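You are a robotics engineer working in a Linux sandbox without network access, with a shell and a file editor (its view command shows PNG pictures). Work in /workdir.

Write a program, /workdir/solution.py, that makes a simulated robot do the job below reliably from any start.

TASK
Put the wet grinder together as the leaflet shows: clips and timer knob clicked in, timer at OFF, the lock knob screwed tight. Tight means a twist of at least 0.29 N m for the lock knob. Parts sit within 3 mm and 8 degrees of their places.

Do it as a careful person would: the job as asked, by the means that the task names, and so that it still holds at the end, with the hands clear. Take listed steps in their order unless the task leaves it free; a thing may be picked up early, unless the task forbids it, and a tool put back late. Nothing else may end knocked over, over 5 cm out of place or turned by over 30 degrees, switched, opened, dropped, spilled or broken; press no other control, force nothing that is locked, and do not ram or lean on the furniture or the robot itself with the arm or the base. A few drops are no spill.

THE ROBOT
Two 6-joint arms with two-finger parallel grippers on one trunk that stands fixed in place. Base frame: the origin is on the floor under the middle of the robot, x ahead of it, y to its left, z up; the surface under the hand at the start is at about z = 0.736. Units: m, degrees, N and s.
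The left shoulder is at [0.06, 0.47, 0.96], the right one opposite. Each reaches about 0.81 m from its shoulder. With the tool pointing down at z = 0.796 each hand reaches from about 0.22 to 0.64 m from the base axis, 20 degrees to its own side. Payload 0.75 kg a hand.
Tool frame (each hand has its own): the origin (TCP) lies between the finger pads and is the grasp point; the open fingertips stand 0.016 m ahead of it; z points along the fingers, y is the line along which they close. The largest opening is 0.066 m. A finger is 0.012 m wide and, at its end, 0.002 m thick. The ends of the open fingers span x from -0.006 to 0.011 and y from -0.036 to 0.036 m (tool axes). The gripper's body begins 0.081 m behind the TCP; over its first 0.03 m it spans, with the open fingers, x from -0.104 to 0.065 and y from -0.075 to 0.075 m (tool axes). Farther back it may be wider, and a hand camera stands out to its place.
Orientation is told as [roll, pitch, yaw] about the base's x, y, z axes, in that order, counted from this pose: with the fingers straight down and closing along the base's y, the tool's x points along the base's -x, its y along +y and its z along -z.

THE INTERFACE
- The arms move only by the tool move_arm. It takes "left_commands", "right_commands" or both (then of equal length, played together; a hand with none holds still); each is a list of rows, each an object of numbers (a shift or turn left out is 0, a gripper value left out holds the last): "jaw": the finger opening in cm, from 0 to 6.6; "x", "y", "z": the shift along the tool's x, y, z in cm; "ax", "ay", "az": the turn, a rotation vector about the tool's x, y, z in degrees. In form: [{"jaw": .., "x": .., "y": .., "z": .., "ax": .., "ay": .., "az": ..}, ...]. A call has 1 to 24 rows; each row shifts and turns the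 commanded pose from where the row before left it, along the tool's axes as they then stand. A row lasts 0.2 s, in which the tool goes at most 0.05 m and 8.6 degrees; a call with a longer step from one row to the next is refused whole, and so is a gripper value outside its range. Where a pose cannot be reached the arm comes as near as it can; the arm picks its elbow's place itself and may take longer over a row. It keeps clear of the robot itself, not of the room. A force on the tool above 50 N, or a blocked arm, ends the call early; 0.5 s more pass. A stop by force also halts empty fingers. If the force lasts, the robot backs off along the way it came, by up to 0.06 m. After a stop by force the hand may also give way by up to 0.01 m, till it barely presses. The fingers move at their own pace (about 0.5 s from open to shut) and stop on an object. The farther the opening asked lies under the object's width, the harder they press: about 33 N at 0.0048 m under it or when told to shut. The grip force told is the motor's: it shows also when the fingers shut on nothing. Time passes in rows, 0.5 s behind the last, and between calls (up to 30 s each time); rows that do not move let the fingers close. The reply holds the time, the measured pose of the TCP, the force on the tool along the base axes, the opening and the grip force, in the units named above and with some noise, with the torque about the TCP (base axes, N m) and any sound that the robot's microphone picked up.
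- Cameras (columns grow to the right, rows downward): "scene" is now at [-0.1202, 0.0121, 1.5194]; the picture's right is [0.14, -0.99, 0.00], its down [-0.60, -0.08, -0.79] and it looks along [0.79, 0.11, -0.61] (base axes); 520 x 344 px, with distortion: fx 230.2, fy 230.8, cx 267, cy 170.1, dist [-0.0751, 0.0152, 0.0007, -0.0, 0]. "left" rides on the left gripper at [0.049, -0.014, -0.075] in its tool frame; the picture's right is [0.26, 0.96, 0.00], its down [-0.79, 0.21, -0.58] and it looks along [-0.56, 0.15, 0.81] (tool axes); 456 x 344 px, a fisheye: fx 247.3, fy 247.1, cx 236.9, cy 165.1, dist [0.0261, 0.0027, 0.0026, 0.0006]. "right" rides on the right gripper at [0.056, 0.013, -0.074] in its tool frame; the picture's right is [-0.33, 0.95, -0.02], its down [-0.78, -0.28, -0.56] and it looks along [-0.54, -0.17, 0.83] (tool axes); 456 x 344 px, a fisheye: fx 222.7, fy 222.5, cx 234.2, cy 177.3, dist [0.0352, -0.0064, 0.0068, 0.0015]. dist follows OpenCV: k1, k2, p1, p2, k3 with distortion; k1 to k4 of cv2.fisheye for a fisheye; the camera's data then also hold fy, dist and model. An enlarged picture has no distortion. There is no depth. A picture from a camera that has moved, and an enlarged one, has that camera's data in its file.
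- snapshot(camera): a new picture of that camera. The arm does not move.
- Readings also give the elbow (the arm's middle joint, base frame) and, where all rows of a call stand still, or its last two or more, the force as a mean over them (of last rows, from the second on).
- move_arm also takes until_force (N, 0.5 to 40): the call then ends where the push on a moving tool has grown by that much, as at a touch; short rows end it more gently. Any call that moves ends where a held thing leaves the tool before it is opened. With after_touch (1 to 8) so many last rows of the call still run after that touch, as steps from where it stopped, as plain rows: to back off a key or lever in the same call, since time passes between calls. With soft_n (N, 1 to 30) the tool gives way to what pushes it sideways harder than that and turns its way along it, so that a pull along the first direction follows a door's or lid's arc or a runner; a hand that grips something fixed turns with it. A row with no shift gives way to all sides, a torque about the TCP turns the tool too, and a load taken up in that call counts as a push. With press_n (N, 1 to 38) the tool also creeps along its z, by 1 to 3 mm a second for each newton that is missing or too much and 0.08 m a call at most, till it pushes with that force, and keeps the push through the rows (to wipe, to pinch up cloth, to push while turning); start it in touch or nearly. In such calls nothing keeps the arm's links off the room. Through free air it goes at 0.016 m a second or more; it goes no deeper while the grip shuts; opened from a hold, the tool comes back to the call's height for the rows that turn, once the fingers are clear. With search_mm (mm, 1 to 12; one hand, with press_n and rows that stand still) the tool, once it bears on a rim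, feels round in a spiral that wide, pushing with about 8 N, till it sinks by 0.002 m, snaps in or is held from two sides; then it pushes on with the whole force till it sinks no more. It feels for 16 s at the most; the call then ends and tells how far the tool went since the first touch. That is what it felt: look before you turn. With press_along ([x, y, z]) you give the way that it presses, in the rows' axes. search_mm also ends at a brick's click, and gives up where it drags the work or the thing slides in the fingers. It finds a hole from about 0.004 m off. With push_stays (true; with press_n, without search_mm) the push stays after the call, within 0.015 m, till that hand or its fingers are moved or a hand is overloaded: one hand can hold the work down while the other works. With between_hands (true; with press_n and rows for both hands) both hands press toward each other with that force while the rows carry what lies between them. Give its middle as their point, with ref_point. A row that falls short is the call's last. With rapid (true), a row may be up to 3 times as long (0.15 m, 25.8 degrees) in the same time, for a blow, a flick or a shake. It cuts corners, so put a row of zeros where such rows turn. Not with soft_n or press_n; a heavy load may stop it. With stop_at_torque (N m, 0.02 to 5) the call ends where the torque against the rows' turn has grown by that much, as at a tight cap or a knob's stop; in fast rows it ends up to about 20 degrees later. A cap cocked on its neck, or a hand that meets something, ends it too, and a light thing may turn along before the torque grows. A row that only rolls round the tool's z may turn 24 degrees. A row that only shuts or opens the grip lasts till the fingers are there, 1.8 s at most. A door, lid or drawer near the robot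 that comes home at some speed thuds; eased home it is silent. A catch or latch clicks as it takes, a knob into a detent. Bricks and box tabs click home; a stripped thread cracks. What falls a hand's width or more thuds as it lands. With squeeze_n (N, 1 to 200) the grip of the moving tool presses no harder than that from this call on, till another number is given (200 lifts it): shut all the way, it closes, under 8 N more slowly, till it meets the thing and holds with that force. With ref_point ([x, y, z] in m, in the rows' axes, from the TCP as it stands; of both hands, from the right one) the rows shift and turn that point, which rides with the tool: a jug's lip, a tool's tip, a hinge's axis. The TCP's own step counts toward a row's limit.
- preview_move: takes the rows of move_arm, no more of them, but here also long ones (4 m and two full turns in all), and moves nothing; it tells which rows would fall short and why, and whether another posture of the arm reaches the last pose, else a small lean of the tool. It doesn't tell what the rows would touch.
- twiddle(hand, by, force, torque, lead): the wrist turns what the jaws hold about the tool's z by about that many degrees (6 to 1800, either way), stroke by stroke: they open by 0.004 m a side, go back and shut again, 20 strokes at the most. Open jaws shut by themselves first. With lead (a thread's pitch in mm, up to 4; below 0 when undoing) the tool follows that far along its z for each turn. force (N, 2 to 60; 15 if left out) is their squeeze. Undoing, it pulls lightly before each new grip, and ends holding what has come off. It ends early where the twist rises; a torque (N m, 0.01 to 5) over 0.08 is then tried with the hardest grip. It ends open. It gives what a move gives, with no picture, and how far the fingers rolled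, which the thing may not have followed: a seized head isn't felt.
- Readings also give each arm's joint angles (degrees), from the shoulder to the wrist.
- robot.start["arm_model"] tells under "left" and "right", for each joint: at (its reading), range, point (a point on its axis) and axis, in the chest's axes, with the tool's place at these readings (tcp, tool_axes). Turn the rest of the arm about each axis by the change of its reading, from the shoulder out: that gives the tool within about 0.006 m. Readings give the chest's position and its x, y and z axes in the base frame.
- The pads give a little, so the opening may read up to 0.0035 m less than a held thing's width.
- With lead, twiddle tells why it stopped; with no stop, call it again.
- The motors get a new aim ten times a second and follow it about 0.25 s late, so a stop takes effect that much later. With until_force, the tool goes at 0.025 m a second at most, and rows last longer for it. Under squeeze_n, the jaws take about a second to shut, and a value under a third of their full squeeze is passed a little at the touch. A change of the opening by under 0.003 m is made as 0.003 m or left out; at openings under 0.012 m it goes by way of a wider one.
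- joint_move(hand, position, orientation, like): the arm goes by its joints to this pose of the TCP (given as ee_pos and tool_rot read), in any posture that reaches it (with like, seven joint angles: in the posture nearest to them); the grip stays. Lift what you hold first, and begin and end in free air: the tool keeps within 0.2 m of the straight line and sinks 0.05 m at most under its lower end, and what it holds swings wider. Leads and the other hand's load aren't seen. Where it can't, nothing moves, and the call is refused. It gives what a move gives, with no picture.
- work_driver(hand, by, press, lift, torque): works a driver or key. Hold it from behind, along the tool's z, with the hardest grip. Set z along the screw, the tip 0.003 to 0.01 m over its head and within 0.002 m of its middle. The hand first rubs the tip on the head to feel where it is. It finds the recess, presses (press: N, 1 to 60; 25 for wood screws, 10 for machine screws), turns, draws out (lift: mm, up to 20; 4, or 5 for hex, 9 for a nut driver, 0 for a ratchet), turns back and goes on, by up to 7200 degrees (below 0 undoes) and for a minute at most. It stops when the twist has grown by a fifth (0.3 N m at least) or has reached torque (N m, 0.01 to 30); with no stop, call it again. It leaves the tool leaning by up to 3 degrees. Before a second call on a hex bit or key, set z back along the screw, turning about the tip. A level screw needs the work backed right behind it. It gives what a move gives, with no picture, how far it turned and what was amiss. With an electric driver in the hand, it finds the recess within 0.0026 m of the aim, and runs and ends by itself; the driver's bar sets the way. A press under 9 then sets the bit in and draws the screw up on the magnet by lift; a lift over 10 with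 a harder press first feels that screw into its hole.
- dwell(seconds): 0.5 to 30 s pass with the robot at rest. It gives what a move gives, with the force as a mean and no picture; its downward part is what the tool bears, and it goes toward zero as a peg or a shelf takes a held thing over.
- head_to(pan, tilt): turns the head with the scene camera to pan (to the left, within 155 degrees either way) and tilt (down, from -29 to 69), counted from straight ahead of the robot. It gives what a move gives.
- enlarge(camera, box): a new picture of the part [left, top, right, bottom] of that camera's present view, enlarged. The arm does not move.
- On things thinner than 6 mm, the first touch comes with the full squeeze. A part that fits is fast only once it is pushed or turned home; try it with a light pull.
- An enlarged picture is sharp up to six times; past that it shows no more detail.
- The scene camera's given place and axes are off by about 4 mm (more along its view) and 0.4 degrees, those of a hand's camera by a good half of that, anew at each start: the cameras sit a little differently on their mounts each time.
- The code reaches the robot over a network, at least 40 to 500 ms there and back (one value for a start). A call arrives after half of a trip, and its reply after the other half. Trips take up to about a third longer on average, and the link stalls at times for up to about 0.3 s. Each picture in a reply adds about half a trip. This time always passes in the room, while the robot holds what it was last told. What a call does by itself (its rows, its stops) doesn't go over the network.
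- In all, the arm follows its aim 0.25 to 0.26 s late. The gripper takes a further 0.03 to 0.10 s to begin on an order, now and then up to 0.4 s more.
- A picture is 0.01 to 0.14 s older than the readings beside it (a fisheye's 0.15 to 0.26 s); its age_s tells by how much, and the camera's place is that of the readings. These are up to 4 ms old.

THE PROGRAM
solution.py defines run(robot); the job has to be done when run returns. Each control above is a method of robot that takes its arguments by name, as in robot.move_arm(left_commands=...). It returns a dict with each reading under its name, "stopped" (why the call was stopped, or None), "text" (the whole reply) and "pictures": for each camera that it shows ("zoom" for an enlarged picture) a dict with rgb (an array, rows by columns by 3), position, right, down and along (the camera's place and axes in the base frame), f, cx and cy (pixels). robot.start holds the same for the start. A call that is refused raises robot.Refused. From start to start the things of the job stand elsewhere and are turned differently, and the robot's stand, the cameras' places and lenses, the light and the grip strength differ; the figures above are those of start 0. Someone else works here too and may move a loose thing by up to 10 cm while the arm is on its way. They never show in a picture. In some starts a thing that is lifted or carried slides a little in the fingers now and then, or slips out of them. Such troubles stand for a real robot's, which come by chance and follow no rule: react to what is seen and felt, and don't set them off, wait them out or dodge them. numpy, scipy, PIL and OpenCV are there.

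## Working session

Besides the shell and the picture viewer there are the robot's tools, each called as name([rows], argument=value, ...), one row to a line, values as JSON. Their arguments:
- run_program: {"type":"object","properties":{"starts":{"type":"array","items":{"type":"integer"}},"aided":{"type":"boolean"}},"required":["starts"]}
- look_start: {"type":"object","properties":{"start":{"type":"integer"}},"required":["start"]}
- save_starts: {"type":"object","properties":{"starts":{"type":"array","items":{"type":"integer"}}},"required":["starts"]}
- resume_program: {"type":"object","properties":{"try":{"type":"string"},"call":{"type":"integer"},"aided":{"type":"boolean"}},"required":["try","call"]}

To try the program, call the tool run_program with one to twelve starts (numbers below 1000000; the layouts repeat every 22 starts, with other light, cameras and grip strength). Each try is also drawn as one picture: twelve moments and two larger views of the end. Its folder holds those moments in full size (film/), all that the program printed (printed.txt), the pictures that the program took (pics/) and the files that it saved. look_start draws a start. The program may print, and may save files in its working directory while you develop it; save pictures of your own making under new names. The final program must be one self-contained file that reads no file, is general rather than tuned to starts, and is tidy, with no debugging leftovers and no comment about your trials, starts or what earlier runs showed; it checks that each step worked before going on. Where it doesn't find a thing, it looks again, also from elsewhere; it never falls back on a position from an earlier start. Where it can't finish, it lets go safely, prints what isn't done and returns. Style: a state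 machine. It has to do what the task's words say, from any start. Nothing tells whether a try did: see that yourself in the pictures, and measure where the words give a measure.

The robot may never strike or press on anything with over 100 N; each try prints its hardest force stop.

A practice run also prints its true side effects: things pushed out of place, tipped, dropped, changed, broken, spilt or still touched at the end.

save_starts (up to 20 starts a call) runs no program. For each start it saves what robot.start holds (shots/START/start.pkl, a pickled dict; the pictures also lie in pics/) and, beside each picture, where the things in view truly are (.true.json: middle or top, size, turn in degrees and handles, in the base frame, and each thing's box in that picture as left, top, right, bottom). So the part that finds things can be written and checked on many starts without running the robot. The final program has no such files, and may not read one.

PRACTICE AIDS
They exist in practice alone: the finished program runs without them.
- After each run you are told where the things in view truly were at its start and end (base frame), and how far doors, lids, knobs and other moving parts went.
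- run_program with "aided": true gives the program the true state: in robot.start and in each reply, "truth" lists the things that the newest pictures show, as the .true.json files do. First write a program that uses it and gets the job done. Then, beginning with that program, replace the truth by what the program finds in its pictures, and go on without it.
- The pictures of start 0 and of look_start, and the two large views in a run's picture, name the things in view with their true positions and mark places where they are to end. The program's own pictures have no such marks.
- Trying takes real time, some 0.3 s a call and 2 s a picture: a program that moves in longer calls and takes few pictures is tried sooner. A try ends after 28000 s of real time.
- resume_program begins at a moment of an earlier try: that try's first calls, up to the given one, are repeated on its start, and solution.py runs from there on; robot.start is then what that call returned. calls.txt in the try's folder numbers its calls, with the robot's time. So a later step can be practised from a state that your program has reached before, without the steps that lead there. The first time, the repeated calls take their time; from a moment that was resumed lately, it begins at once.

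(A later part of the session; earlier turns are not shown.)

```bash
cd /workdir && cat src/70_job.py
```

```text
# ---------------------------------------------------------------- the job

PATIENCE = 10  # setbacks allowed for one part
LEVEL = np.array([1, 1, 1, 0, 0, 1])  # takes the tilt out of a twist
HARD_PULL = 27.0  # N: beyond this an arm can only draw the base by swinging at its waist
TIGHT = 0.4  # N m: the twist asked for, with a margin for the joints' friction


def note(*words):
    pass


class Job:
    """A state machine: each state is a method that does one step, checks it and returns the next state."""

    def __init__(self, robot):
        self.robot = robot
        self.belief = Belief()
        self.arms = [Arm(robot, side, self.belief) for side in ("left", "right")]
        self.scene = Scene(robot, self.belief, self.arms)
        self.planner = Planner(self.scene)
        self.todo = self.scene.parts[1:]
        self.stage = self.survey  # the state from which the work is taken up again after a setback
        self.arm = self.plan = None
        self.bearing = None  # the pose of the hand that was chosen for setting the held part down
        self.spin = 0.0  # the turn that the cradle or the lock knob is to get
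        self.drag = 12.0  # the force in N that slides the base
        self.setbacks = self.rounds = self.presses = self.pulls = 0

    @property
    def part(self):
        return self.todo[0]

    def run(self, state=None):
        state = state or self.survey
        while state and self.setbacks < PATIENCE + 4:
            try:
                state = self.step(state)
            except (Trouble, self.robot.Refused) as trouble:
                print(trouble)
                self.setbacks += 1
                state = self.recover
        print("Not put on: " + ", ".join(part.name for part in self.todo) if self.todo else "The grinder is put together.")

    def step(self, state):
        return state()

    # moves and looks that several states use

    @staticmethod
    def home(arm):
        return tool_pose((0.25, arm.sign * 0.44, 1.08), 0, 0)

    def use(self, arm):
        """Only one arm is over the table at a time."""
        if self.arm not in (None, arm):
            self.travel(self.home(self.arm))
            self.arm.jump(self.arm.joints(self.home(self.arm)))
        self.arm = arm

    def travel(self, goal, jaw=None):
        way = self.planner.route(self.arm, goal)
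        self.arm.follow(np.vstack([way, way[-1:]]), jaw=jaw, jaw_row=len(way) // 2)

    def rise(self, by=HOVER, **how):
        self.arm.slide(self.arm.leaned(shifted(self.arm.hand.world, by * UP)), **how)

    def look(self, *lead, view=None):
        """Looks from the working hand; tells whether the first of the given parts is where it was expected."""
        amiss = self.scene.look(self.arm, lead, view)
        return not any((self.scene.base if part.done else part) in amiss for part in lead[:1])

    def peer(self, target, distance, turn=0, tilt=5, spin=0):
        """Turns the working hand's camera on a place, if the arm reaches, and looks there for what is missing."""
        arm, camera = self.arm, self.arm.camera.T
        R = tool_pose(target, heading_of(target - arm.root[:3, 3]) + turn * DEG, tilt * DEG)[:3, :3] @ rot_z(spin * DEG)
        goal = arm.leaned(pose(target - R @ (camera[:3, 3] + distance * camera[:3, 2]), R), 35 * DEG)
        if leeway(arm.joints(goal)) > 0 and crowding(arm, goal, WIDEST, self.scene.obstacles()) == 0:
            self.travel(goal, jaw=WIDEST)
            view = self.scene.eyes[arm].whole()
            self.look(view=view)
            if not spin:
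                self.scene.search(self.scene.eyes[arm], view)

    def miss(self, goal):
        """Where the fingertips are against where a pose would have them."""
        return apply(self.arm.hand.world, FINGERTIP) - apply(goal, FINGERTIP)

    def settle(self, goal, tolerance=1.3 * MM, tries=3):
        for _ in range(tries):
            turn = np.linalg.norm(difference(goal, self.arm.hand.world)[3:])
            if np.linalg.norm(self.miss(goal) * [1, 1, 0.5]) < tolerance and turn < DEG:
                return
            self.correct(goal)

    def correct(self, goal):
        self.travel(goal) if self.arm.load > HEAVY else self.arm.slide(goal)

    def jolt(self):
        """After a touch, the base may have slid and the cradle turned."""
        self.belief.loosen(self.scene.base, spread((1, 1, 0), (0, 0, 0.4)))
        if self.scene.cradle.done:
            self.belief.loosen(self.scene.cradle, spread((0.3, 0.3, 0), (0.3, 0.3, 5)))

    def close_on(self, plan):
        """Comes down on a part from above, after a last look, and shuts the fingers on it."""
        self.use(plan.arm)
        arm, part = plan.arm, plan.part
        clear = apply(part.world, part.cloud())[:, 2].max() + 12 * MM - apply(plan.hand, FINGERTIP)[2]
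        for height in sorted({max(clear, HOVER), np.clip(clear, HOVER, 50 * MM)}, reverse=True):
            self.travel(plan.over(height), jaw=plan.width + PICK_GAP)
            self.belief.loosen(part, spread((1, 1, 0.2), (0.2, 0.2, 2)))
            if not self.look(part):
                part.lose()
                raise Trouble(f"the {part.name} is not where it was")
            if np.linalg.norm(difference(part.world @ plan.grip, plan.hand)[3:]) > 25 * DEG:
                raise Trouble(f"the {part.name} is turned another way")
        self.settle(plan.over(HOVER), 4 * MM, 1)
        arm.slide(plan.over(0.5 * MM))
        self.grasp(plan)

    def grasp(self, plan):
        arm, part, goal = plan.arm, plan.part, plan.over(0)
        self.settle(goal, 1.5 * MM, 2)
        note("at grip", self.miss(goal) / MM)
        if np.linalg.norm(self.miss(goal)) < 4.5 * MM:
            arm.set_jaw(0)
            note("width", arm.width / MM, plan.width / MM)
            if -5 * MM < arm.width - plan.width < 3 * MM:
                return
        part.lose()
        raise Trouble(f"the fingers did not get hold of the {part.name}")

    def check_held(self):
        if abs(self.arm.width - self.plan.width) > 6 * MM:
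            self.arm.held = None
            self.part.lose()
            raise Trouble(f"the {self.part.name} has slipped out of the fingers")

    def look_at_held(self):
        """Sees how the part lies in the fingers and where the grinder stands."""
        arm, part, base = self.arm, self.part, self.scene.base
        self.check_held()
        eye, lead = self.scene.eyes[arm], (part, part.seat.parent)
        view = eye.whole()
        self.belief.loosen(arm.grip, spread((1.2, 0.2, 1.2), (1, 1 if part.name == "clip" else 4, 1)))
        amiss = self.scene.look(arm, lead, view)
        if part in amiss or base in amiss:
            self.belief.loosen(arm.grip, spread((5, 0.3, 5), (4, 15, 4)) * (part in amiss))
            self.belief.loosen(base, spread((8, 8, 0), (0, 0, 3)) * (base in amiss))
            amiss = self.scene.look(arm, lead, view)
        if part in amiss or base in amiss:
            raise Trouble(f"the {part.name} does not lie well in the fingers" if part in amiss else "the base has moved")
        if part.name == "clip":
            self.belief.loosen(arm.grip, spread((0.5, 0.1, 0.5), (0.3, 2, 0.3)))
            self.look(part, view=eye.close_up(part.middle, 0.035))

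    def destination(self):
        """The held part's seat, a little aside after a failed try. A clip is to lean on its stone and not away."""
        part = self.part
        lean = pose((-0.5 * MM, 0, 0)) @ about(0.012 * UP, rot_y(-3 * DEG)) if part.name == "clip" else np.eye(4)
        return shifted(part.seat.world @ lean, 0.9 * MM * rot_z(2.4 * self.setbacks)[0] * (self.setbacks > 1))

    def placing(self, where):
        """The hand's pose, with the least turn from the chosen one, that brings the held part to a pose."""
        poses = where @ self.part.sized(self.part.kind.alike) @ self.arm.hand.seen_from(self.part)
        return poses[np.argmax((poses[:, :3, :3] * self.bearing[:3, :3]).sum((1, 2)))]

    def let_go(self, place):
        """Leaves the held part at a place and looks whether it stays there."""
        arm, part = self.arm, self.part
        doubt = spread((1.5, 0.5, 0.7), 1) if part.name == "clip" and place is part.seat else spread(1.5, 2)
        self.belief.put(part, place.parent, nudged(place.T, part.offset(place) * LEVEL), doubt)
        if part.mass < HEAVY:
            arm.relax()
        arm.held = None
        arm.follow(arm.q[None], jaw=self.plan.width + RELEASE_GAP, free=False)
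        self.jolt()
        for _ in range(2):
            self.rise()
            if self.look(part, place.parent):
                return
        part.lose()

    def skew(self):
        """How far the cradle is turned from where the leaflet shows it."""
        return self.scene.cradle.offset(self.scene.cradle.seat)[5]

    def swing(self, start, angle):
        """Postures that take the hand from a pose round the shaft."""
        hub = self.scene.base.point(SHAFT_TIP * MM * UP)
        shares = eased(int(abs(angle) / (7 * DEG)) + 3)
        return np.array([self.arm.joints(about(hub, rot_z(share * angle)) @ start) for share in shares])

    def press(self, goal):
        """Presses down harder and harder till something snaps."""
        arm, before = self.arm, 4
        for force in (14, 21, 27, 32, 37, 42, 46):
            q = arm.joints(shifted(goal, self.miss(goal)[2] * UP))
            arm.push(np.array([q, q]), np.outer([(before + force) / 2, force], -UP))
            note("press", force, self.miss(goal) / MM, arm.force)
            before = force
            if arm.snapped or arm.aim is None or np.linalg.norm(arm.force) > 44 or np.linalg.norm(self.miss(goal)) > 9 * MM:
                break
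        self.part.fast = arm.snapped
        arm.relax()

    # states: getting ready

    def survey(self):
        for arm in self.arms:
            self.scene.calibrate_camera(arm)
            arm.jump(arm.joints(self.home(arm)))
        self.scene.survey()
        self.planner.uneven = [stone.at for stone in self.scene.named("stone")]
        return self.calibrate

    def calibrate(self):
        """Learns how each hand truly stands against its readings from looks at the things on the table."""
        scene, self.stage = self.scene, self.calibrate
        for arm in self.arms:
            self.use(arm)
            near = np.mean([p.at for p in scene.known(scene.base) if arm.sign * p.at[1] > 0] or [scene.sides[arm]], axis=0)
            top = scene.base.point(BASE_TOP * MM * UP) if scene.base.found else scene.sides[arm] * [1, 0, 1.1]
            for view in ((near, 0.33, 0, -10), (near, 0.3, 50, 20, 70), (near, 0.3, -50, 20, -70), (top, 0.32, 0, 10)):
                self.peer(*view)
        return self.pull_base if scene.base.found else self.finish

    def pull_base(self):
        """Draws the base by its shaft toward the table's edge, where the hands can reach down into the drum."""
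        base, hard, self.stage = self.scene.base, self.drag > HARD_PULL, self.pull_base
        plan = self.planner.pulling(hard, 0.012 * (self.pulls > 0), self.arm) if self.pulls < 8 else None
        if plan is None:
            self.setbacks, self.stage = 0, self.choose
            return self.choose
        self.pulls += 1
        self.close_on(plan)
        arm, moved = self.arm, np.zeros(3)
        for _ in range(7):
            shift = self.planner.base_shift(arm, self.drag > HARD_PULL, 0.008)[1]
            if shift is None or arm.width < plan.width - 5 * MM:
                break
            reach = min((41 - self.drag) / 0.9 * MM + 2 * np.linalg.norm(moved), 0.06)
            moved = self.tug(plan, shift * min(1, reach / np.linalg.norm(shift)))
        arm.set_jaw(plan.width + 2 * PICK_GAP)
        self.jolt()
        arm.slide(shifted(arm.hand.world, 0.02 * UP - 0.07 * arm.hand.world[:3, 2]), 25 * MM)
        if not self.look(base):
            raise Trouble("the base has not followed the hand")
        return self.pull_base

    def tug(self, plan, step):
        """Draws the base by a step, learns from its lag how hard it slides, and gives the way that it went."""
        arm, base = self.arm, self.scene.base
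        before, goal = apply(arm.hand.world, FINGERTIP), shifted(arm.hand.world, step)
        goal[2, 3] = plan.hand[2, 3]
        change = (arm.joints(goal) - arm.q) * (np.eye(6)[0] if self.drag > HARD_PULL else 1)
        shares = eased(int(np.linalg.norm(step) / (4 * MM)) + 3)
        arm.push(arm.q + np.outer(shares, change), self.drag * (unit(step) + 0.4 * UP), gentle=True)
        note("force", arm.force)
        arm.relax()
        moved = (apply(arm.hand.world, FINGERTIP) - before) * [1, 1, 0]
        self.drag = np.clip(self.drag + 0.7 * (step - moved) @ unit(step) / MM, 5, 38)
        lost = arm.width < plan.width - 5 * MM
        base.T = shifted(base.T, moved / (1 + lost))
        self.belief.loosen(base, spread([4, 4, 0] + lost * np.abs(moved) / (3 * MM), (0, 0, 3)))
        self.look(base)
        note("pulled", arm.side, step, moved, self.drag)
        return moved

    # states: one part after the other

    def choose(self):
        """Decides what the next part of the leaflet needs."""
        self.rounds += 1
        if not self.todo or self.rounds > 3 * PATIENCE or self.setbacks > PATIENCE:
            return self.finish
        part = self.part
        if not part.found:
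            return self.find
        if part.seated() and self.presses < 2:
            return {"clip": self.click, "timer knob": self.click, "lock knob": self.screw}.get(part.name, self.tick_off)
        if part.name == "sleeve" and abs(self.skew()) > 4 * DEG:
            self.spin = -self.skew()
            return self.turn_cradle
        taken = [other.seat.T for other in self.scene.named(part.name) if other.done]
        plans = []
        for T in part.sized(part.kind.seats):
            if not any(np.allclose(T, other, atol=0.01) for other in taken):
                part.seat = Frame(T, self.scene.named(part.kind.on)[0])
                plans.append(self.planner.plan(part))
        self.plan = plan = self.planner.cheapest(plans, f"no hold brings the {part.name} to its place")
        part.seat, self.spin = plan.seat, plan.spin
        note("plan", part.name, plan.arm.side, plan.cost, 180 - tilt_of(plan.hand) / DEG, plan.stopover is not None, plan.spin / DEG)
        return self.turn_cradle if plan.spin else self.pick

    def find(self):
        """Looks for a missing part, first from the head and then from the hands."""
        scene, part = self.scene, self.part
        self.use(None)
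        scene.check_base()
        scene.search(scene.head, scene.overview())
        for k, target in enumerate(scene.hiding_places(part)):
            if part.found:
                return self.choose
            self.use(self.arms[int(target[1] < scene.base.at[1])])
            self.peer(target, 0.32, 40 * ((k + self.setbacks) % 3 - 1), 10)
        if not part.found:
            raise Trouble(f"the {part.name} is not to be seen")
        return self.choose

    def turn_cradle(self):
        """Turns the cradle by its hub."""
        cradle = self.scene.cradle
        plan = self.planner.stroke(cradle, self.spin, self.arm)
        note("stroke", plan.arm.side, self.spin / DEG, plan.spin / DEG, 180 - tilt_of(plan.hand) / DEG)
        self.close_on(plan)
        arm = self.arm
        before = arm.hand.world
        arm.push(self.swing(plan.over(0), plan.spin + np.sign(plan.spin) * DEG), 0)
        cradle.T = cradle.T @ pose(R=rot_z(yaw_of(arm.hand.world @ inverse(before))))
        arm.set_jaw(plan.width + PICK_GAP)
        self.rise()
        self.jolt()
        self.look(cradle)
        note("turned", self.skew() / DEG)
        return self.choose

    def pick(self):
        plan, part = self.plan, self.part
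        self.close_on(plan)
        arm = self.arm
        planned = part.seen_from(arm.hand) @ plan.grip
        slid = pose((apply(planned, FINGERTIP) - FINGERTIP) * [1, 0, 1], rot_y(difference(planned, np.eye(4))[4]))
        self.belief.put(arm.grip, arm.hand, pose(FINGERTIP), spread((1, 0.4, 1), 1.5))
        self.belief.put(part, arm.grip, slid @ pose(-FINGERTIP) @ inverse(plan.grip), spread(0, 0))
        arm.held, arm.snapped, part.fast, plan.hand, self.presses = part, False, False, arm.hand.world, 0
        self.rise(free=part.mass < 0.2)
        self.check_held()
        if part.mass > 0.2:
            rising = arm.force[2]
            arm.slide(shifted(arm.hand.world, -10 * MM * UP), 4 * MM, free=False)
            part.mass = float(np.clip(-(rising + arm.force[2]) / 2 / 9.8, 0.7 * part.kind.mass, 2 * part.kind.mass))
            note("mass", rising, arm.force[2])
        return self.carry

    def carry(self):
        arm, part = self.arm, self.part
        if self.plan.stopover is not None:
            return self.set_aside
        self.bearing = self.planner.placing(arm, part, part.seat.world, part.entry + 7 * MM)
        if part.name == "lock knob":
            _, self.bearing, self.spin = self.planner.arc(arm, self.bearing, part.seat.at, -np.pi)
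        self.travel(arm.leaned(shifted(self.bearing, self.planner.rise(part) * UP)))
        return self.align

    def set_aside(self):
        """Lays the part down where it can be taken in a better hold or by the other hand."""
        arm, table, where = self.arm, self.scene.table, self.plan.stopover
        self.bearing = self.planner.placing(arm, self.part, where, HOVER)
        self.travel(shifted(self.bearing, 20 * MM * UP))
        self.look_at_held()
        arm.push(arm.line(shifted(self.placing(where), -1.5 * MM * UP), 6 * MM), -UP)
        self.let_go(Frame(inverse(table.world) @ where, table))
        return self.choose

    def align(self):
        """Brings the held part exactly over its seat."""
        above = (self.part.entry + 7 * MM) * UP
        self.belief.loosen(self.scene.base, spread((0.3, 0.3, 0.1), (0, 0, 0.2)))
        for _ in range(4):
            self.look_at_held()
            goal = shifted(self.placing(self.destination()), above)
            twist = difference(goal, self.arm.hand.world)
            note("align", twist / spread(1, 1), difference(self.arm.grip.T, pose(FINGERTIP)) / spread(1, 1))
            if (np.abs(twist) < spread((3, 3, 12), 3.5)).all():
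                break
            self.correct(goal)
        self.settle(goal, MM)
        return self.start_thread if self.part.name == "lock knob" else self.insert

    def insert(self):
        arm, part = self.arm, self.part
        goal, long = self.placing(self.destination()), part.entry > 40 * MM
        for height, room, step in [(part.entry - 26 * MM, 10 * MM, 5 * MM)] * int(long) + [(0, 4.5 * MM, (5 + 4 * long) * MM)]:
            arm.push(arm.line(shifted(goal, (height - 2 * MM) * UP), step), -2 * UP)
            note("insert", height / MM, self.miss(goal) / MM, arm.force)
            if self.miss(goal)[2] > height + room:
                arm.push(arm.line(shifted(goal, (part.entry + 7 * MM) * UP), 6 * MM), 0)
                raise Trouble(f"the {part.name} does not go into its place")
        if part.name == "timer knob":
            self.press(goal)
        return self.release

    def start_thread(self):
        """Sets the lock knob on the shaft and gives it a first turn, in which it finds the thread."""
        arm, part = self.arm, self.part
        goal = shifted(self.placing(self.destination()), (part.entry - 3 * MM) * UP)
        arm.push(arm.line(goal, 4 * MM), -4 * UP)
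        arm.push(self.swing(goal, self.spin), -3 * UP)
        self.jolt()
        self.look_at_held()
        note("thread", part.offset(part.seat) / spread(1, 1))
        if part.offset(part.seat)[2] > part.entry - 2.2 * MM:
            self.rise(15 * MM)
            raise Trouble("the lock knob does not find the thread")
        return self.release

    def release(self):
        part = self.part
        self.let_go(part.seat)
        part.fast = self.arm.snapped
        note("seated", part.name, part.found, part.offset(part.seat) / spread(1, 1))
        return self.choose

    def click(self):
        """Presses a clip or the timer knob home with the shut fingertips."""
        part = self.part
        if part.fast:
            return self.tick_off
        plan = self.planner.pressing(part, self.arm)
        if plan.spin:
            self.spin = plan.spin
            return self.turn_cradle
        self.use(plan.arm)
        arm = self.arm
        arm.snapped, self.presses = False, self.presses + 1
        self.travel(plan.over(10 * MM), jaw=0)
        self.settle(plan.over(10 * MM))
        arm.push(arm.line(plan.over(-5 * MM), 5 * MM), -4 * UP)
        self.press(plan.over(-3 * MM))
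        self.rise(jaw=0.04, jaw_row=2, free=False)
        self.jolt()
        self.belief.loosen(part, spread(1, 1))
        if not (self.look(part, part.seat.parent) or part.fast):
            part.lose()
        note("clicked", part.fast, part.found, part.offset(part.seat) / spread(1, 1))
        return self.tick_off if part.fast and part.name == "clip" else self.choose

    def screw(self):
        """Turns the lock knob, stroke by stroke, till it is down on the washer and the twist has risen."""
        part = self.part
        plan = self.planner.stroke(part, -2 * np.pi, self.arm)
        self.close_on(plan)
        arm, idle = self.arm, []
        for _ in range(int(9 * 2 * np.pi / abs(plan.spin))):
            start = plan.over(0)
            arm.push(self.swing(start, plan.spin), -3 * UP * (len(idle) < 2), stop_at_torque=TIGHT + 0.1)
            twist, turned = arm.torque[2], wrap(yaw_of(arm.hand.world @ inverse(start)) - plan.spin / 2) + plan.spin / 2
            arm.set_jaw(plan.width + PICK_GAP)
            self.jolt()
            self.belief.loosen(part, spread((0, 0, 1), 0))
            if not self.look(part):
                raise Trouble("the lock knob is not on the shaft")
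            note("screw", turned / DEG, twist, part.offset(part.seat)[2] / MM)
            if twist > np.median(idle or 0.25) + TIGHT and part.offset(part.seat)[2] < 1.5 * MM:
                return self.tick_off
            idle.append(min(twist, 0.35))
            arm.follow(self.swing(about(part.at, rot_z(turned)) @ plan.over(0), -turned))
            self.grasp(plan)
        raise Trouble("the lock knob does not get tight")

    def tick_off(self):
        part = self.todo.pop(0)
        part.done = True
        self.belief.put(part, part.seat.parent, nudged(part.seat.T, part.offset(part.seat) * [1, 1, 0, 0, 0, 1]),
                        spread((0.5, 0.5, 0.3), (0.3, 0.3, 1)))
        self.setbacks = self.rounds = self.presses = 0
        return self.choose

    # states: after a setback, and at the end

    def recover(self):
        arm = self.arm
        if arm and arm.held:
            self.check_held()
            self.scene.check_base()
            self.jolt()
            return self.carry if self.setbacks % 5 and self.setbacks < PATIENCE else self.put_back
        if arm:
            arm.set_jaw(min(arm.width + RELEASE_GAP, WIDEST))
            self.use(None)
        if self.scene.base.found:
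            self.scene.check_base()
        return self.stage

    def put_back(self):
        """Sets the held part down where it was taken."""
        arm, part, table = self.arm, self.part, self.scene.table
        self.travel(arm.leaned(shifted(self.plan.hand, 20 * MM * UP)))
        arm.push(arm.line(self.plan.hand, 5 * MM), -UP)
        self.let_go(Frame(part.seen_from(table), table))
        part.lose()
        return self.choose

    def finish(self):
        self.use(None)


def run(robot):
    Job(robot).run()
```

```bash
cd /workdir && cat src/50_scene.py
```

```text
# ---------------------------------------------------------------- finding things

CELL = 4 * MM
GRID = np.stack(np.meshgrid(np.arange(0.18, 0.92, CELL), np.arange(-0.64, 0.64, CELL), 0.0, indexing="ij"), -1)[:, :, 0]
CUBE = np.array([(x, y, z) for x in (-1, 1) for y in (-1, 1) for z in (-1, 1)])


class Palette:
    """Sorts colours by their log ratios of red and of blue to green."""
    NAMES = ("wood", "table", "grey", "yellow", "red", "blue", "green")

    def __init__(self):
        self.centres = np.array([(0.23, -0.45), (-0.16, -0.16), (0.03, -0.08), (0.27, -1.15), (0.85, -0.25),
                                 (-0.42, 0.38), (-0.46, -0.55)])
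        self.widths = np.array([(0.07, 0.1), (0.06, 0.08), (0.06, 0.08), (0.1, 0.3), (0.25, 0.3), (0.2, 0.2), (0.15, 0.15)])
        self.wood_light = 165.0

    def classify(self, rgb):
        tone = np.log(rgb + 5)
        hue = tone[..., [0, 2]] - tone[..., 1:2]
        odds = np.exp(-0.5 * (((hue[..., None, :] - self.centres) / self.widths) ** 2).sum(-1)) / self.widths.prod(1)
        return hue, odds / (odds.sum(-1, keepdims=True) + 1e-9)

    def adapt(self, rgb):
        """Takes on the light and the colour cast of a picture of the table."""
        rgb = rgb[rgb.max(-1) > 70]
        for _ in range(3):
            hue, shares = self.classify(rgb)
            for k in range(3):
                self.centres[k] = np.average(hue, axis=0, weights=shares[:, k] + 1e-9)
        self.wood_light = np.average(rgb.max(-1), weights=shares[:, 0] + 1e-9)

    def share(self, colour, rgb):
        shares = self.classify(rgb)[1]
        low, high = {"dark": (-1, 0.55), "grey": (0.2, 1.1), "white": (0.62, 9)}.get(colour, (None, None))
        if low is None:
            return shares[..., self.NAMES.index(colour)]
        light = rgb.max(-1) / self.wood_light
        return shares[..., 2] * np.clip(0.5 + 4 * np.minimum(light - low, high - light), 0, 1)


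class Eye:
    """A camera that takes whole and enlarged pictures."""

    def __init__(self, robot, name, camera):
        self.robot, self.name, self.camera = robot, name, camera
        self.lens = View(robot.start["pictures"][name], camera)
        self.palette = Palette()

    def whole(self):
        return View(self.robot.snapshot(camera=self.name)["pictures"][self.name], self.camera)

    def zoom(self, points):
        uv = self.lens.project(points)
        low = np.clip(uv.min(0), 0, self.lens.size - 30)
        high = np.clip(uv.max(0), low + 30, self.lens.size)
        reply = self.robot.enlarge(camera=self.name, box=np.r_[low, high].tolist())
        return View(reply["pictures"]["zoom"], self.camera)

    def close_up(self, point, radius):
        return self.zoom(point + radius * (CUBE * [1, 1, 0]) @ self.camera.world[:3, :3].T)


class Scene:
    """Where the table, the boards and the parts are."""

    def __init__(self, robot, belief, arms):
        self.robot, self.belief, self.arms = robot, belief, arms
        self.parts = [Part(kind) for kind in catalogue() for _ in range(max(1, len(kind.seats)))]
        self.base, self.drum, self.cradle = (self.named(name)[0] for name in ("base", "drum", "cradle"))
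        self.table = Body(Shape(box(100, 1200, -900, 900, -200, 0, drawn=False)))
        belief.put(self.table, None, pose((0, 0, 0.74)), spread((0, 0, 8), 0))
        self.deck = Body(DECK)
        self.boards = []
        self.sides = {arm: self.table.at + (0.57, arm.sign * 0.29, 0) for arm in arms}
        self.front = None  # the table's near edge, as a line that gives x for y
        self.palette = Palette()
        self.head = Eye(robot, "scene", Frame())
        self.eyes = {arm: Eye(robot, arm.side, arm.camera) for arm in arms}

    def named(self, name):
        return [part for part in self.parts if part.name == name]

    def known(self, *without):
        return [part for part in self.parts if part.found and part not in without]

    def screens(self):
        """All that can stand in the way of a look."""
        return self.known() + [body for arm in self.arms for body in arm.fingers]

    def obstacles(self, *without):
        return self.known(*without) + self.boards + [self.table, self.deck]

    def supports(self, part):
        """What the part can lie on, from the table up, each with its height."""
        tops = [(self.table, 0)] + [(board, BOARD) for board in self.boards]
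        tops += [(body, TOPS[body.name]) for body in self.known(part) if body.name in TOPS]
        return sorted(((body, body.point(top * MM * UP)[2]) for body, top in tops), key=lambda support: support[1])

    def ground(self, points, part=None):
        """The points let down onto what is under them."""
        points = np.array(points, float)
        for body, height in self.supports(part):
            points[body.distance(points * [1, 1, 0] + (height - 4 * MM) * UP, 5 * MM) < 3 * MM, 2] = height
        return points

    def grounded(self, part, T, eye):
        """A pose moved along the line of sight onto the highest support that is then under it."""
        middle, bottom = apply(T, part.shape.middle), apply(T, part.cloud())[:, 2].min()
        for _, height in self.supports(part)[::-1]:
            shift = (middle - eye) * (height - bottom) / (middle - eye)[2]
            if abs(self.ground([middle + shift], part)[0, 2] - height) < MM:
                break
        return shifted(T, shift)

    # the table and the boards

    def overview(self):
        return self.head.zoom(GRID[[0, -1]][:, [0, 160, -1]].reshape(-1, 3) + (self.table.at[2] + 0.02) * UP)

    def survey(self):
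        self.robot.head_to(pan=0, tilt=47)
        told = camera_pose(self.robot.snapshot(camera="scene")["pictures"]["scene"])
        self.belief.put(self.head.camera, None, told, spread(5, 0.4))
        wide = self.overview()
        self.palette.adapt(sample(wide.rgb, wide.project(self.ground(GRID[30:140, 40:-40]))))
        self.map_table(wide)
        self.search(self.head, wide)
        self.map_table(wide)

    def map_table(self, view):
        level = GRID + self.table.at[2] * UP
        rgb = sample(view.rgb, view.project(level))
        green = self.palette.share("table", rgb) > 0.5
        green &= rgb[..., 1] > 0.62 * np.median(rgb[green, 1])
        green = cv2.morphologyEx(green.astype(np.uint8), cv2.MORPH_OPEN, np.ones((2, 7)))
        self.table_area = cv2.fillConvexPoly(0 * green, cv2.convexHull(cv2.findNonZero(green)), 1) > 0
        y, x = GRID[0, 60:-60, 1], GRID[self.table_area.argmax(0)[60:-60], 0, 0]
        self.front = np.polyfit(y, x, 1)

        wood = self.palette.share("wood", sample(view.rgb, view.project(level + BOARD * MM * UP))) > 0.5
        wood = cv2.morphologyEx((wood & self.table_area).astype(np.uint8), cv2.MORPH_OPEN, np.ones((3, 3)))
        self.boards = []
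        for side in (-1, 1):
            cells = GRID[(wood > 0) & (side * (GRID[..., 1] - self.corridor(wood)) > 0)]
            if len(cells) > 300:
                corners = cv2.boxPoints(cv2.minAreaRect(np.float32(cells[:, :2] / MM)))
                shape = Shape(Block([(x, y, z) for x, y in corners for z in (0, BOARD)], drawn=False))
                self.boards.append(Body(shape, parent=self.table))

    @staticmethod
    def corridor(wood):
        """The y that parts the wood into a left and a right board."""
        y, split = GRID[wood > 0, 1], 0.0
        for _ in range(5):
            if y.min() < split < y.max():
                split = (np.percentile(y[y < split], 90) + np.percentile(y[y > split], 10)) / 2
        return split

    # parts

    def unexplained(self, part, view):
        """The ground's cells, and those in front of which is something unknown and not much larger than the part."""
        ground = self.ground(GRID, part) + 3 * MM * UP
        rgb = sample(view.rgb, view.project(ground))
        strange = self.palette.share("wood", rgb) + self.palette.share("table", rgb) < 0.7
        strange[strange] = view.unhidden(ground[strange], self.screens())
        if part.shape.reach < 0.12:
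            large = cv2.blur(np.float32(strange & (ground[..., 2] < self.table.at[2] + 0.02)), (20, 20)) > 0.85
            strange &= cv2.dilate(np.uint8(large), np.ones((23, 23))) == 0
        return ground, strange & self.table_area

    def candidates(self, part, view):
        """Spots of the ground, best first, over which a patch has the part's colour and size."""
        ground, strange = self.unexplained(part, view)
        share = self.palette.share(part.kind.colour, sample(view.rgb, view.project(ground))) * strange
        width = np.sqrt(part.shape.half[0] * part.shape.half[1]) / CELL
        patch = cv2.GaussianBlur(share, (0, 0), 0.6 * width) - 0.8 * cv2.GaussianBlur(share, (0, 0), 1.5 * width)
        peaks = (patch == cv2.dilate(patch, np.ones((5, 5)))) & (patch > max(0.03, 0.2 * patch.max()))
        spots = ground[peaks][np.argsort(-patch[peaks])[:5]] - 3 * MM * UP
        sight = view.camera.at - spots
        return spots + sight * [1, 1, 0] / sight[:, 2:] * min(part.shape.half.min(), BASE_TOP * MM)

    def guesses(self, part, view, spot):
        """Poses near a spot, best first, in which the part's outline meets edges."""
        pixel, reach, scored = view.pixel_size(spot), part.shape.reach, []
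        blur = float(np.clip(round(0.03 * reach / pixel), 1, 5))
        for rest in part.kind.rests:
            for yaw in np.arange(0, part.kind.period(rest), 6 if reach > 0.08 else 12):
                part.T = part.resting(spot, rot_z(yaw * DEG) @ rest)
                _, uv, normals = view.outline(part, self.known(), 2 * blur + 1)
                if len(uv) > 10:
                    shift, score = view.best_shift(uv, normals, int((8 * MM + 0.4 * reach) / pixel), blur)
                    moved = view.project(part.middle + np.diag([MM, MM, 0]))
                    by = np.linalg.solve((moved[:2] - moved[2]).T / MM, shift)
                    scored.append((score, shifted(part.T, np.r_[by, 0])))
        best = []
        for score, T in sorted(scored, key=lambda entry: -entry[0]):
            if all(np.linalg.norm(difference(T, other)[3:]) > 40 * DEG for other in best):
                best.append(T)
        return [self.grounded(part, T, view.camera.at) for T in best[:3]]

    def try_pose(self, part, view, T):
        """Fits the part from a pose on the ground; gives how well edges and colour bear it out."""
        around = self.ground(apply(T, part.shape.middle) + 6 * MM * CUBE, part)[:, 2]
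        rise = 6 if np.ptp(around) > MM else 1.5 if part.name == "stone" else 0.4
        self.belief.put(part, self.table, inverse(self.table.T) @ T, spread((20, 20, rise), (0.3, 0.3, 15)))
        match, = self.belief.fit([(view, part)], self.screens(), (9, 6, 4, 3, 2)[2 * (part.shape.reach < 0.08):])
        fitting = min(self.tinted(part, view), self.apart(part, view)) / 0.4
        return match.score * match.count / (match.count + 4) * min(1.0, fitting)

    def tinted(self, part, view):
        """The share of the part that shows in its colour."""
        shares = self.palette.share(part.kind.colour, view.colours(part, self.screens()))
        return shares.sum() / (len(shares) + 1)

    def apart(self, part, view):
        """The share of the ground around a part that shows bare, as it does not around a picture of the part."""
        ring = self.ground(part.middle + (part.shape.reach + 4 * MM) * Round.spokes(1, 0.15), part)
        ring = ring[view.unhidden(ring + MM * UP, self.screens() + [part])]
        rgb = sample(view.rgb, view.project(ring))
        bare = self.palette.share("wood", rgb) + self.palette.share("table", rgb)
        return np.maximum(bare, ring[:, 2] > self.table.at[2] + 0.02).sum() / (len(ring) + 0.1)

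    def trial(self, part, view, T):
        """The score and the pose that a fit from a pose would give."""
        memory = self.belief.remember()
        result = self.try_pose(part, view, T), view, part.world
        self.belief.recall(memory)
        return result

    @staticmethod
    def rivals(part, T):
        """Turned poses that are easily mistaken for a given one."""
        angles = [a for a in (-12, 12, 90, 180, 270) if abs(a) < part.kind.period(np.eye(3))]
        pivots = [apply(T, part.shape.middle), T[:3, 3]][:1 + (np.linalg.norm(part.shape.middle[:2]) > MM)]
        return [about(pivot, rot_z(a * DEG)) @ T for pivot in pivots for a in angles]

    def search(self, eye, wide):
        """Looks for all the parts that are missing."""
        if self.known() == self.parts:
            return
        ground = self.ground(GRID[self.table_area][::3])
        self.palette = eye.palette = Palette()
        self.palette.adapt(sample(wide.rgb, wide.project(ground[wide.shows(wide.project(ground))])))
        views = []
        for part in sorted((p for p in self.parts if not p.found), key=lambda p: -p.shape.reach):
            best, reach = (0, None, None), part.shape.reach
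            for spot in self.candidates(part, wide):
                middle = spot + part.shape.half[2] * UP
                radius = max(1.15 * reach, reach + 0.02, 0.15 * np.linalg.norm(middle - eye.camera.at))
                view = next((v for v, r in views if r < 1.4 * radius
                             and v.shows(v.project(middle), 1.1 * reach / v.pixel_size(middle))), None)
                if view is None:
                    view = eye.close_up(middle, radius)
                    views.append((view, radius))
                part.parent, part.scale = None, self.belief.scale
                best = max([best] + [self.trial(part, view, T) for T in self.guesses(part, view, spot)], key=lambda t: t[0])
                if best[0] > 0.55:
                    break
            if best[0] > 0.3:
                score, view, T = max([best] + [self.trial(part, best[1], T) for T in self.rivals(part, best[2])], key=lambda t: t[0])
                if score > 0.44:
                    self.try_pose(part, view, self.grounded(part, T, view.camera.at))
                    self.read_mark(part, view)
                    part.found = True
            if part.seat and not part.found:
                part.found = self.in_seat(part, eye)

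    def in_seat(self, part, eye):
        """Whether a missing part shows in its seat."""
        memory = self.belief.remember()
        self.belief.put(part, part.seat.parent, part.seat.T, spread((2, 2, 3), 3))
        if eye.lens.shows(eye.lens.project(part.middle)):
            view = eye.close_up(part.middle, part.shape.reach + 0.04)
            match = self.belief.observe(view, [part], self.screens(), []).get(part)
            if match and match.score > 0.4 and self.tinted(part, view) > 0.4:
                return True
        self.belief.recall(memory)
        return False

    def hiding_places(self, part):
        """Where the hands should look for a part that the head does not see."""
        top = self.base.point(BASE_TOP * MM * UP)
        places = list(part.last_seen)
        for arm, side in self.sides.items():
            places += [top + (x, arm.sign * 0.06, 0) for x in (0.06, -0.06)] + [side + (x, 0, 0) for x in (0.15, -0.1)]
        return self.ground(places)

    def read_mark(self, part, view):
        """Turns the timer knob round if its white mark shows on the other half of its fin."""
        if part.name == "timer knob":
            points = part.point(np.array([(s * x, y, 24.6) for s in (1, -1) for y in (-1.5, 0, 1.5) for x in range(5, 12)]) * MM)
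            if view.unhidden(points, self.screens()).all() and unit(part.local(view.camera.at))[2] > 0.4:
                ahead, behind = sample(view.rgb, view.project(points))[:, 1].reshape(2, 3, -1).mean(2).max(1)
                if behind > 1.3 * ahead:
                    part.T = part.T @ pose(R=rot_z(np.pi))

    # looking from a hand

    def calibrate_camera(self, arm):
        """Finds how the camera sits on its hand from where it shows the fingers."""
        view = self.eyes[arm].lens
        start = self.belief.sweep(view, arm.fingers, arm.fingers)
        self.belief.fit([(view, finger) for finger in arm.fingers], arm.fingers, (6, 4, 3, 2, 1.5), start)

    def look(self, arm, lead=(), view=None):
        """Updates the belief from a picture of a hand's camera; gives the parts that are not where they were expected."""
        view, self.palette = view or self.eyes[arm].whole(), self.eyes[arm].palette
        groups = [[part for part in lead if (part is arm.held) == held] for held in (False, True)]
        amiss = self.amiss(view, self.belief.observe(view, self.known(), self.screens(), groups))
        for part in set(lead) - set(amiss):
            self.read_mark(part, view)
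        return amiss

    def amiss(self, view, matches):
        built = [match for part, match in matches.items() if part.done]
        amiss = [self.base] * int(sum(match.count * (match.score - SEEN) for match in built) < -5)
        return amiss + [part for part, match in matches.items() if not part.done
                        and (match.score < SEEN or part.name == "clip" and self.tinted(part, view) < 0.42)]

    def check_base(self):
        """Looks whether the base has moved, and finds it again if it has."""
        view = self.head.close_up(self.base.middle, 0.3)
        built, memory, fits = [part for part in self.parts if part.done], self.belief.remember(), []
        for shift, turn in ((1, 0.5), (15, 4), (45, 10)):
            self.belief.loosen(self.base, spread((shift, shift, 0), (0, 0, turn)))
            matches = self.belief.observe(view, built, self.screens(), [])
            fits.append((sum(match.count * match.score for match in matches.values()) - shift, self.belief.remember()))
            self.belief.recall(memory)
        self.belief.recall(max(fits, key=lambda fit: fit[0])[1])
```

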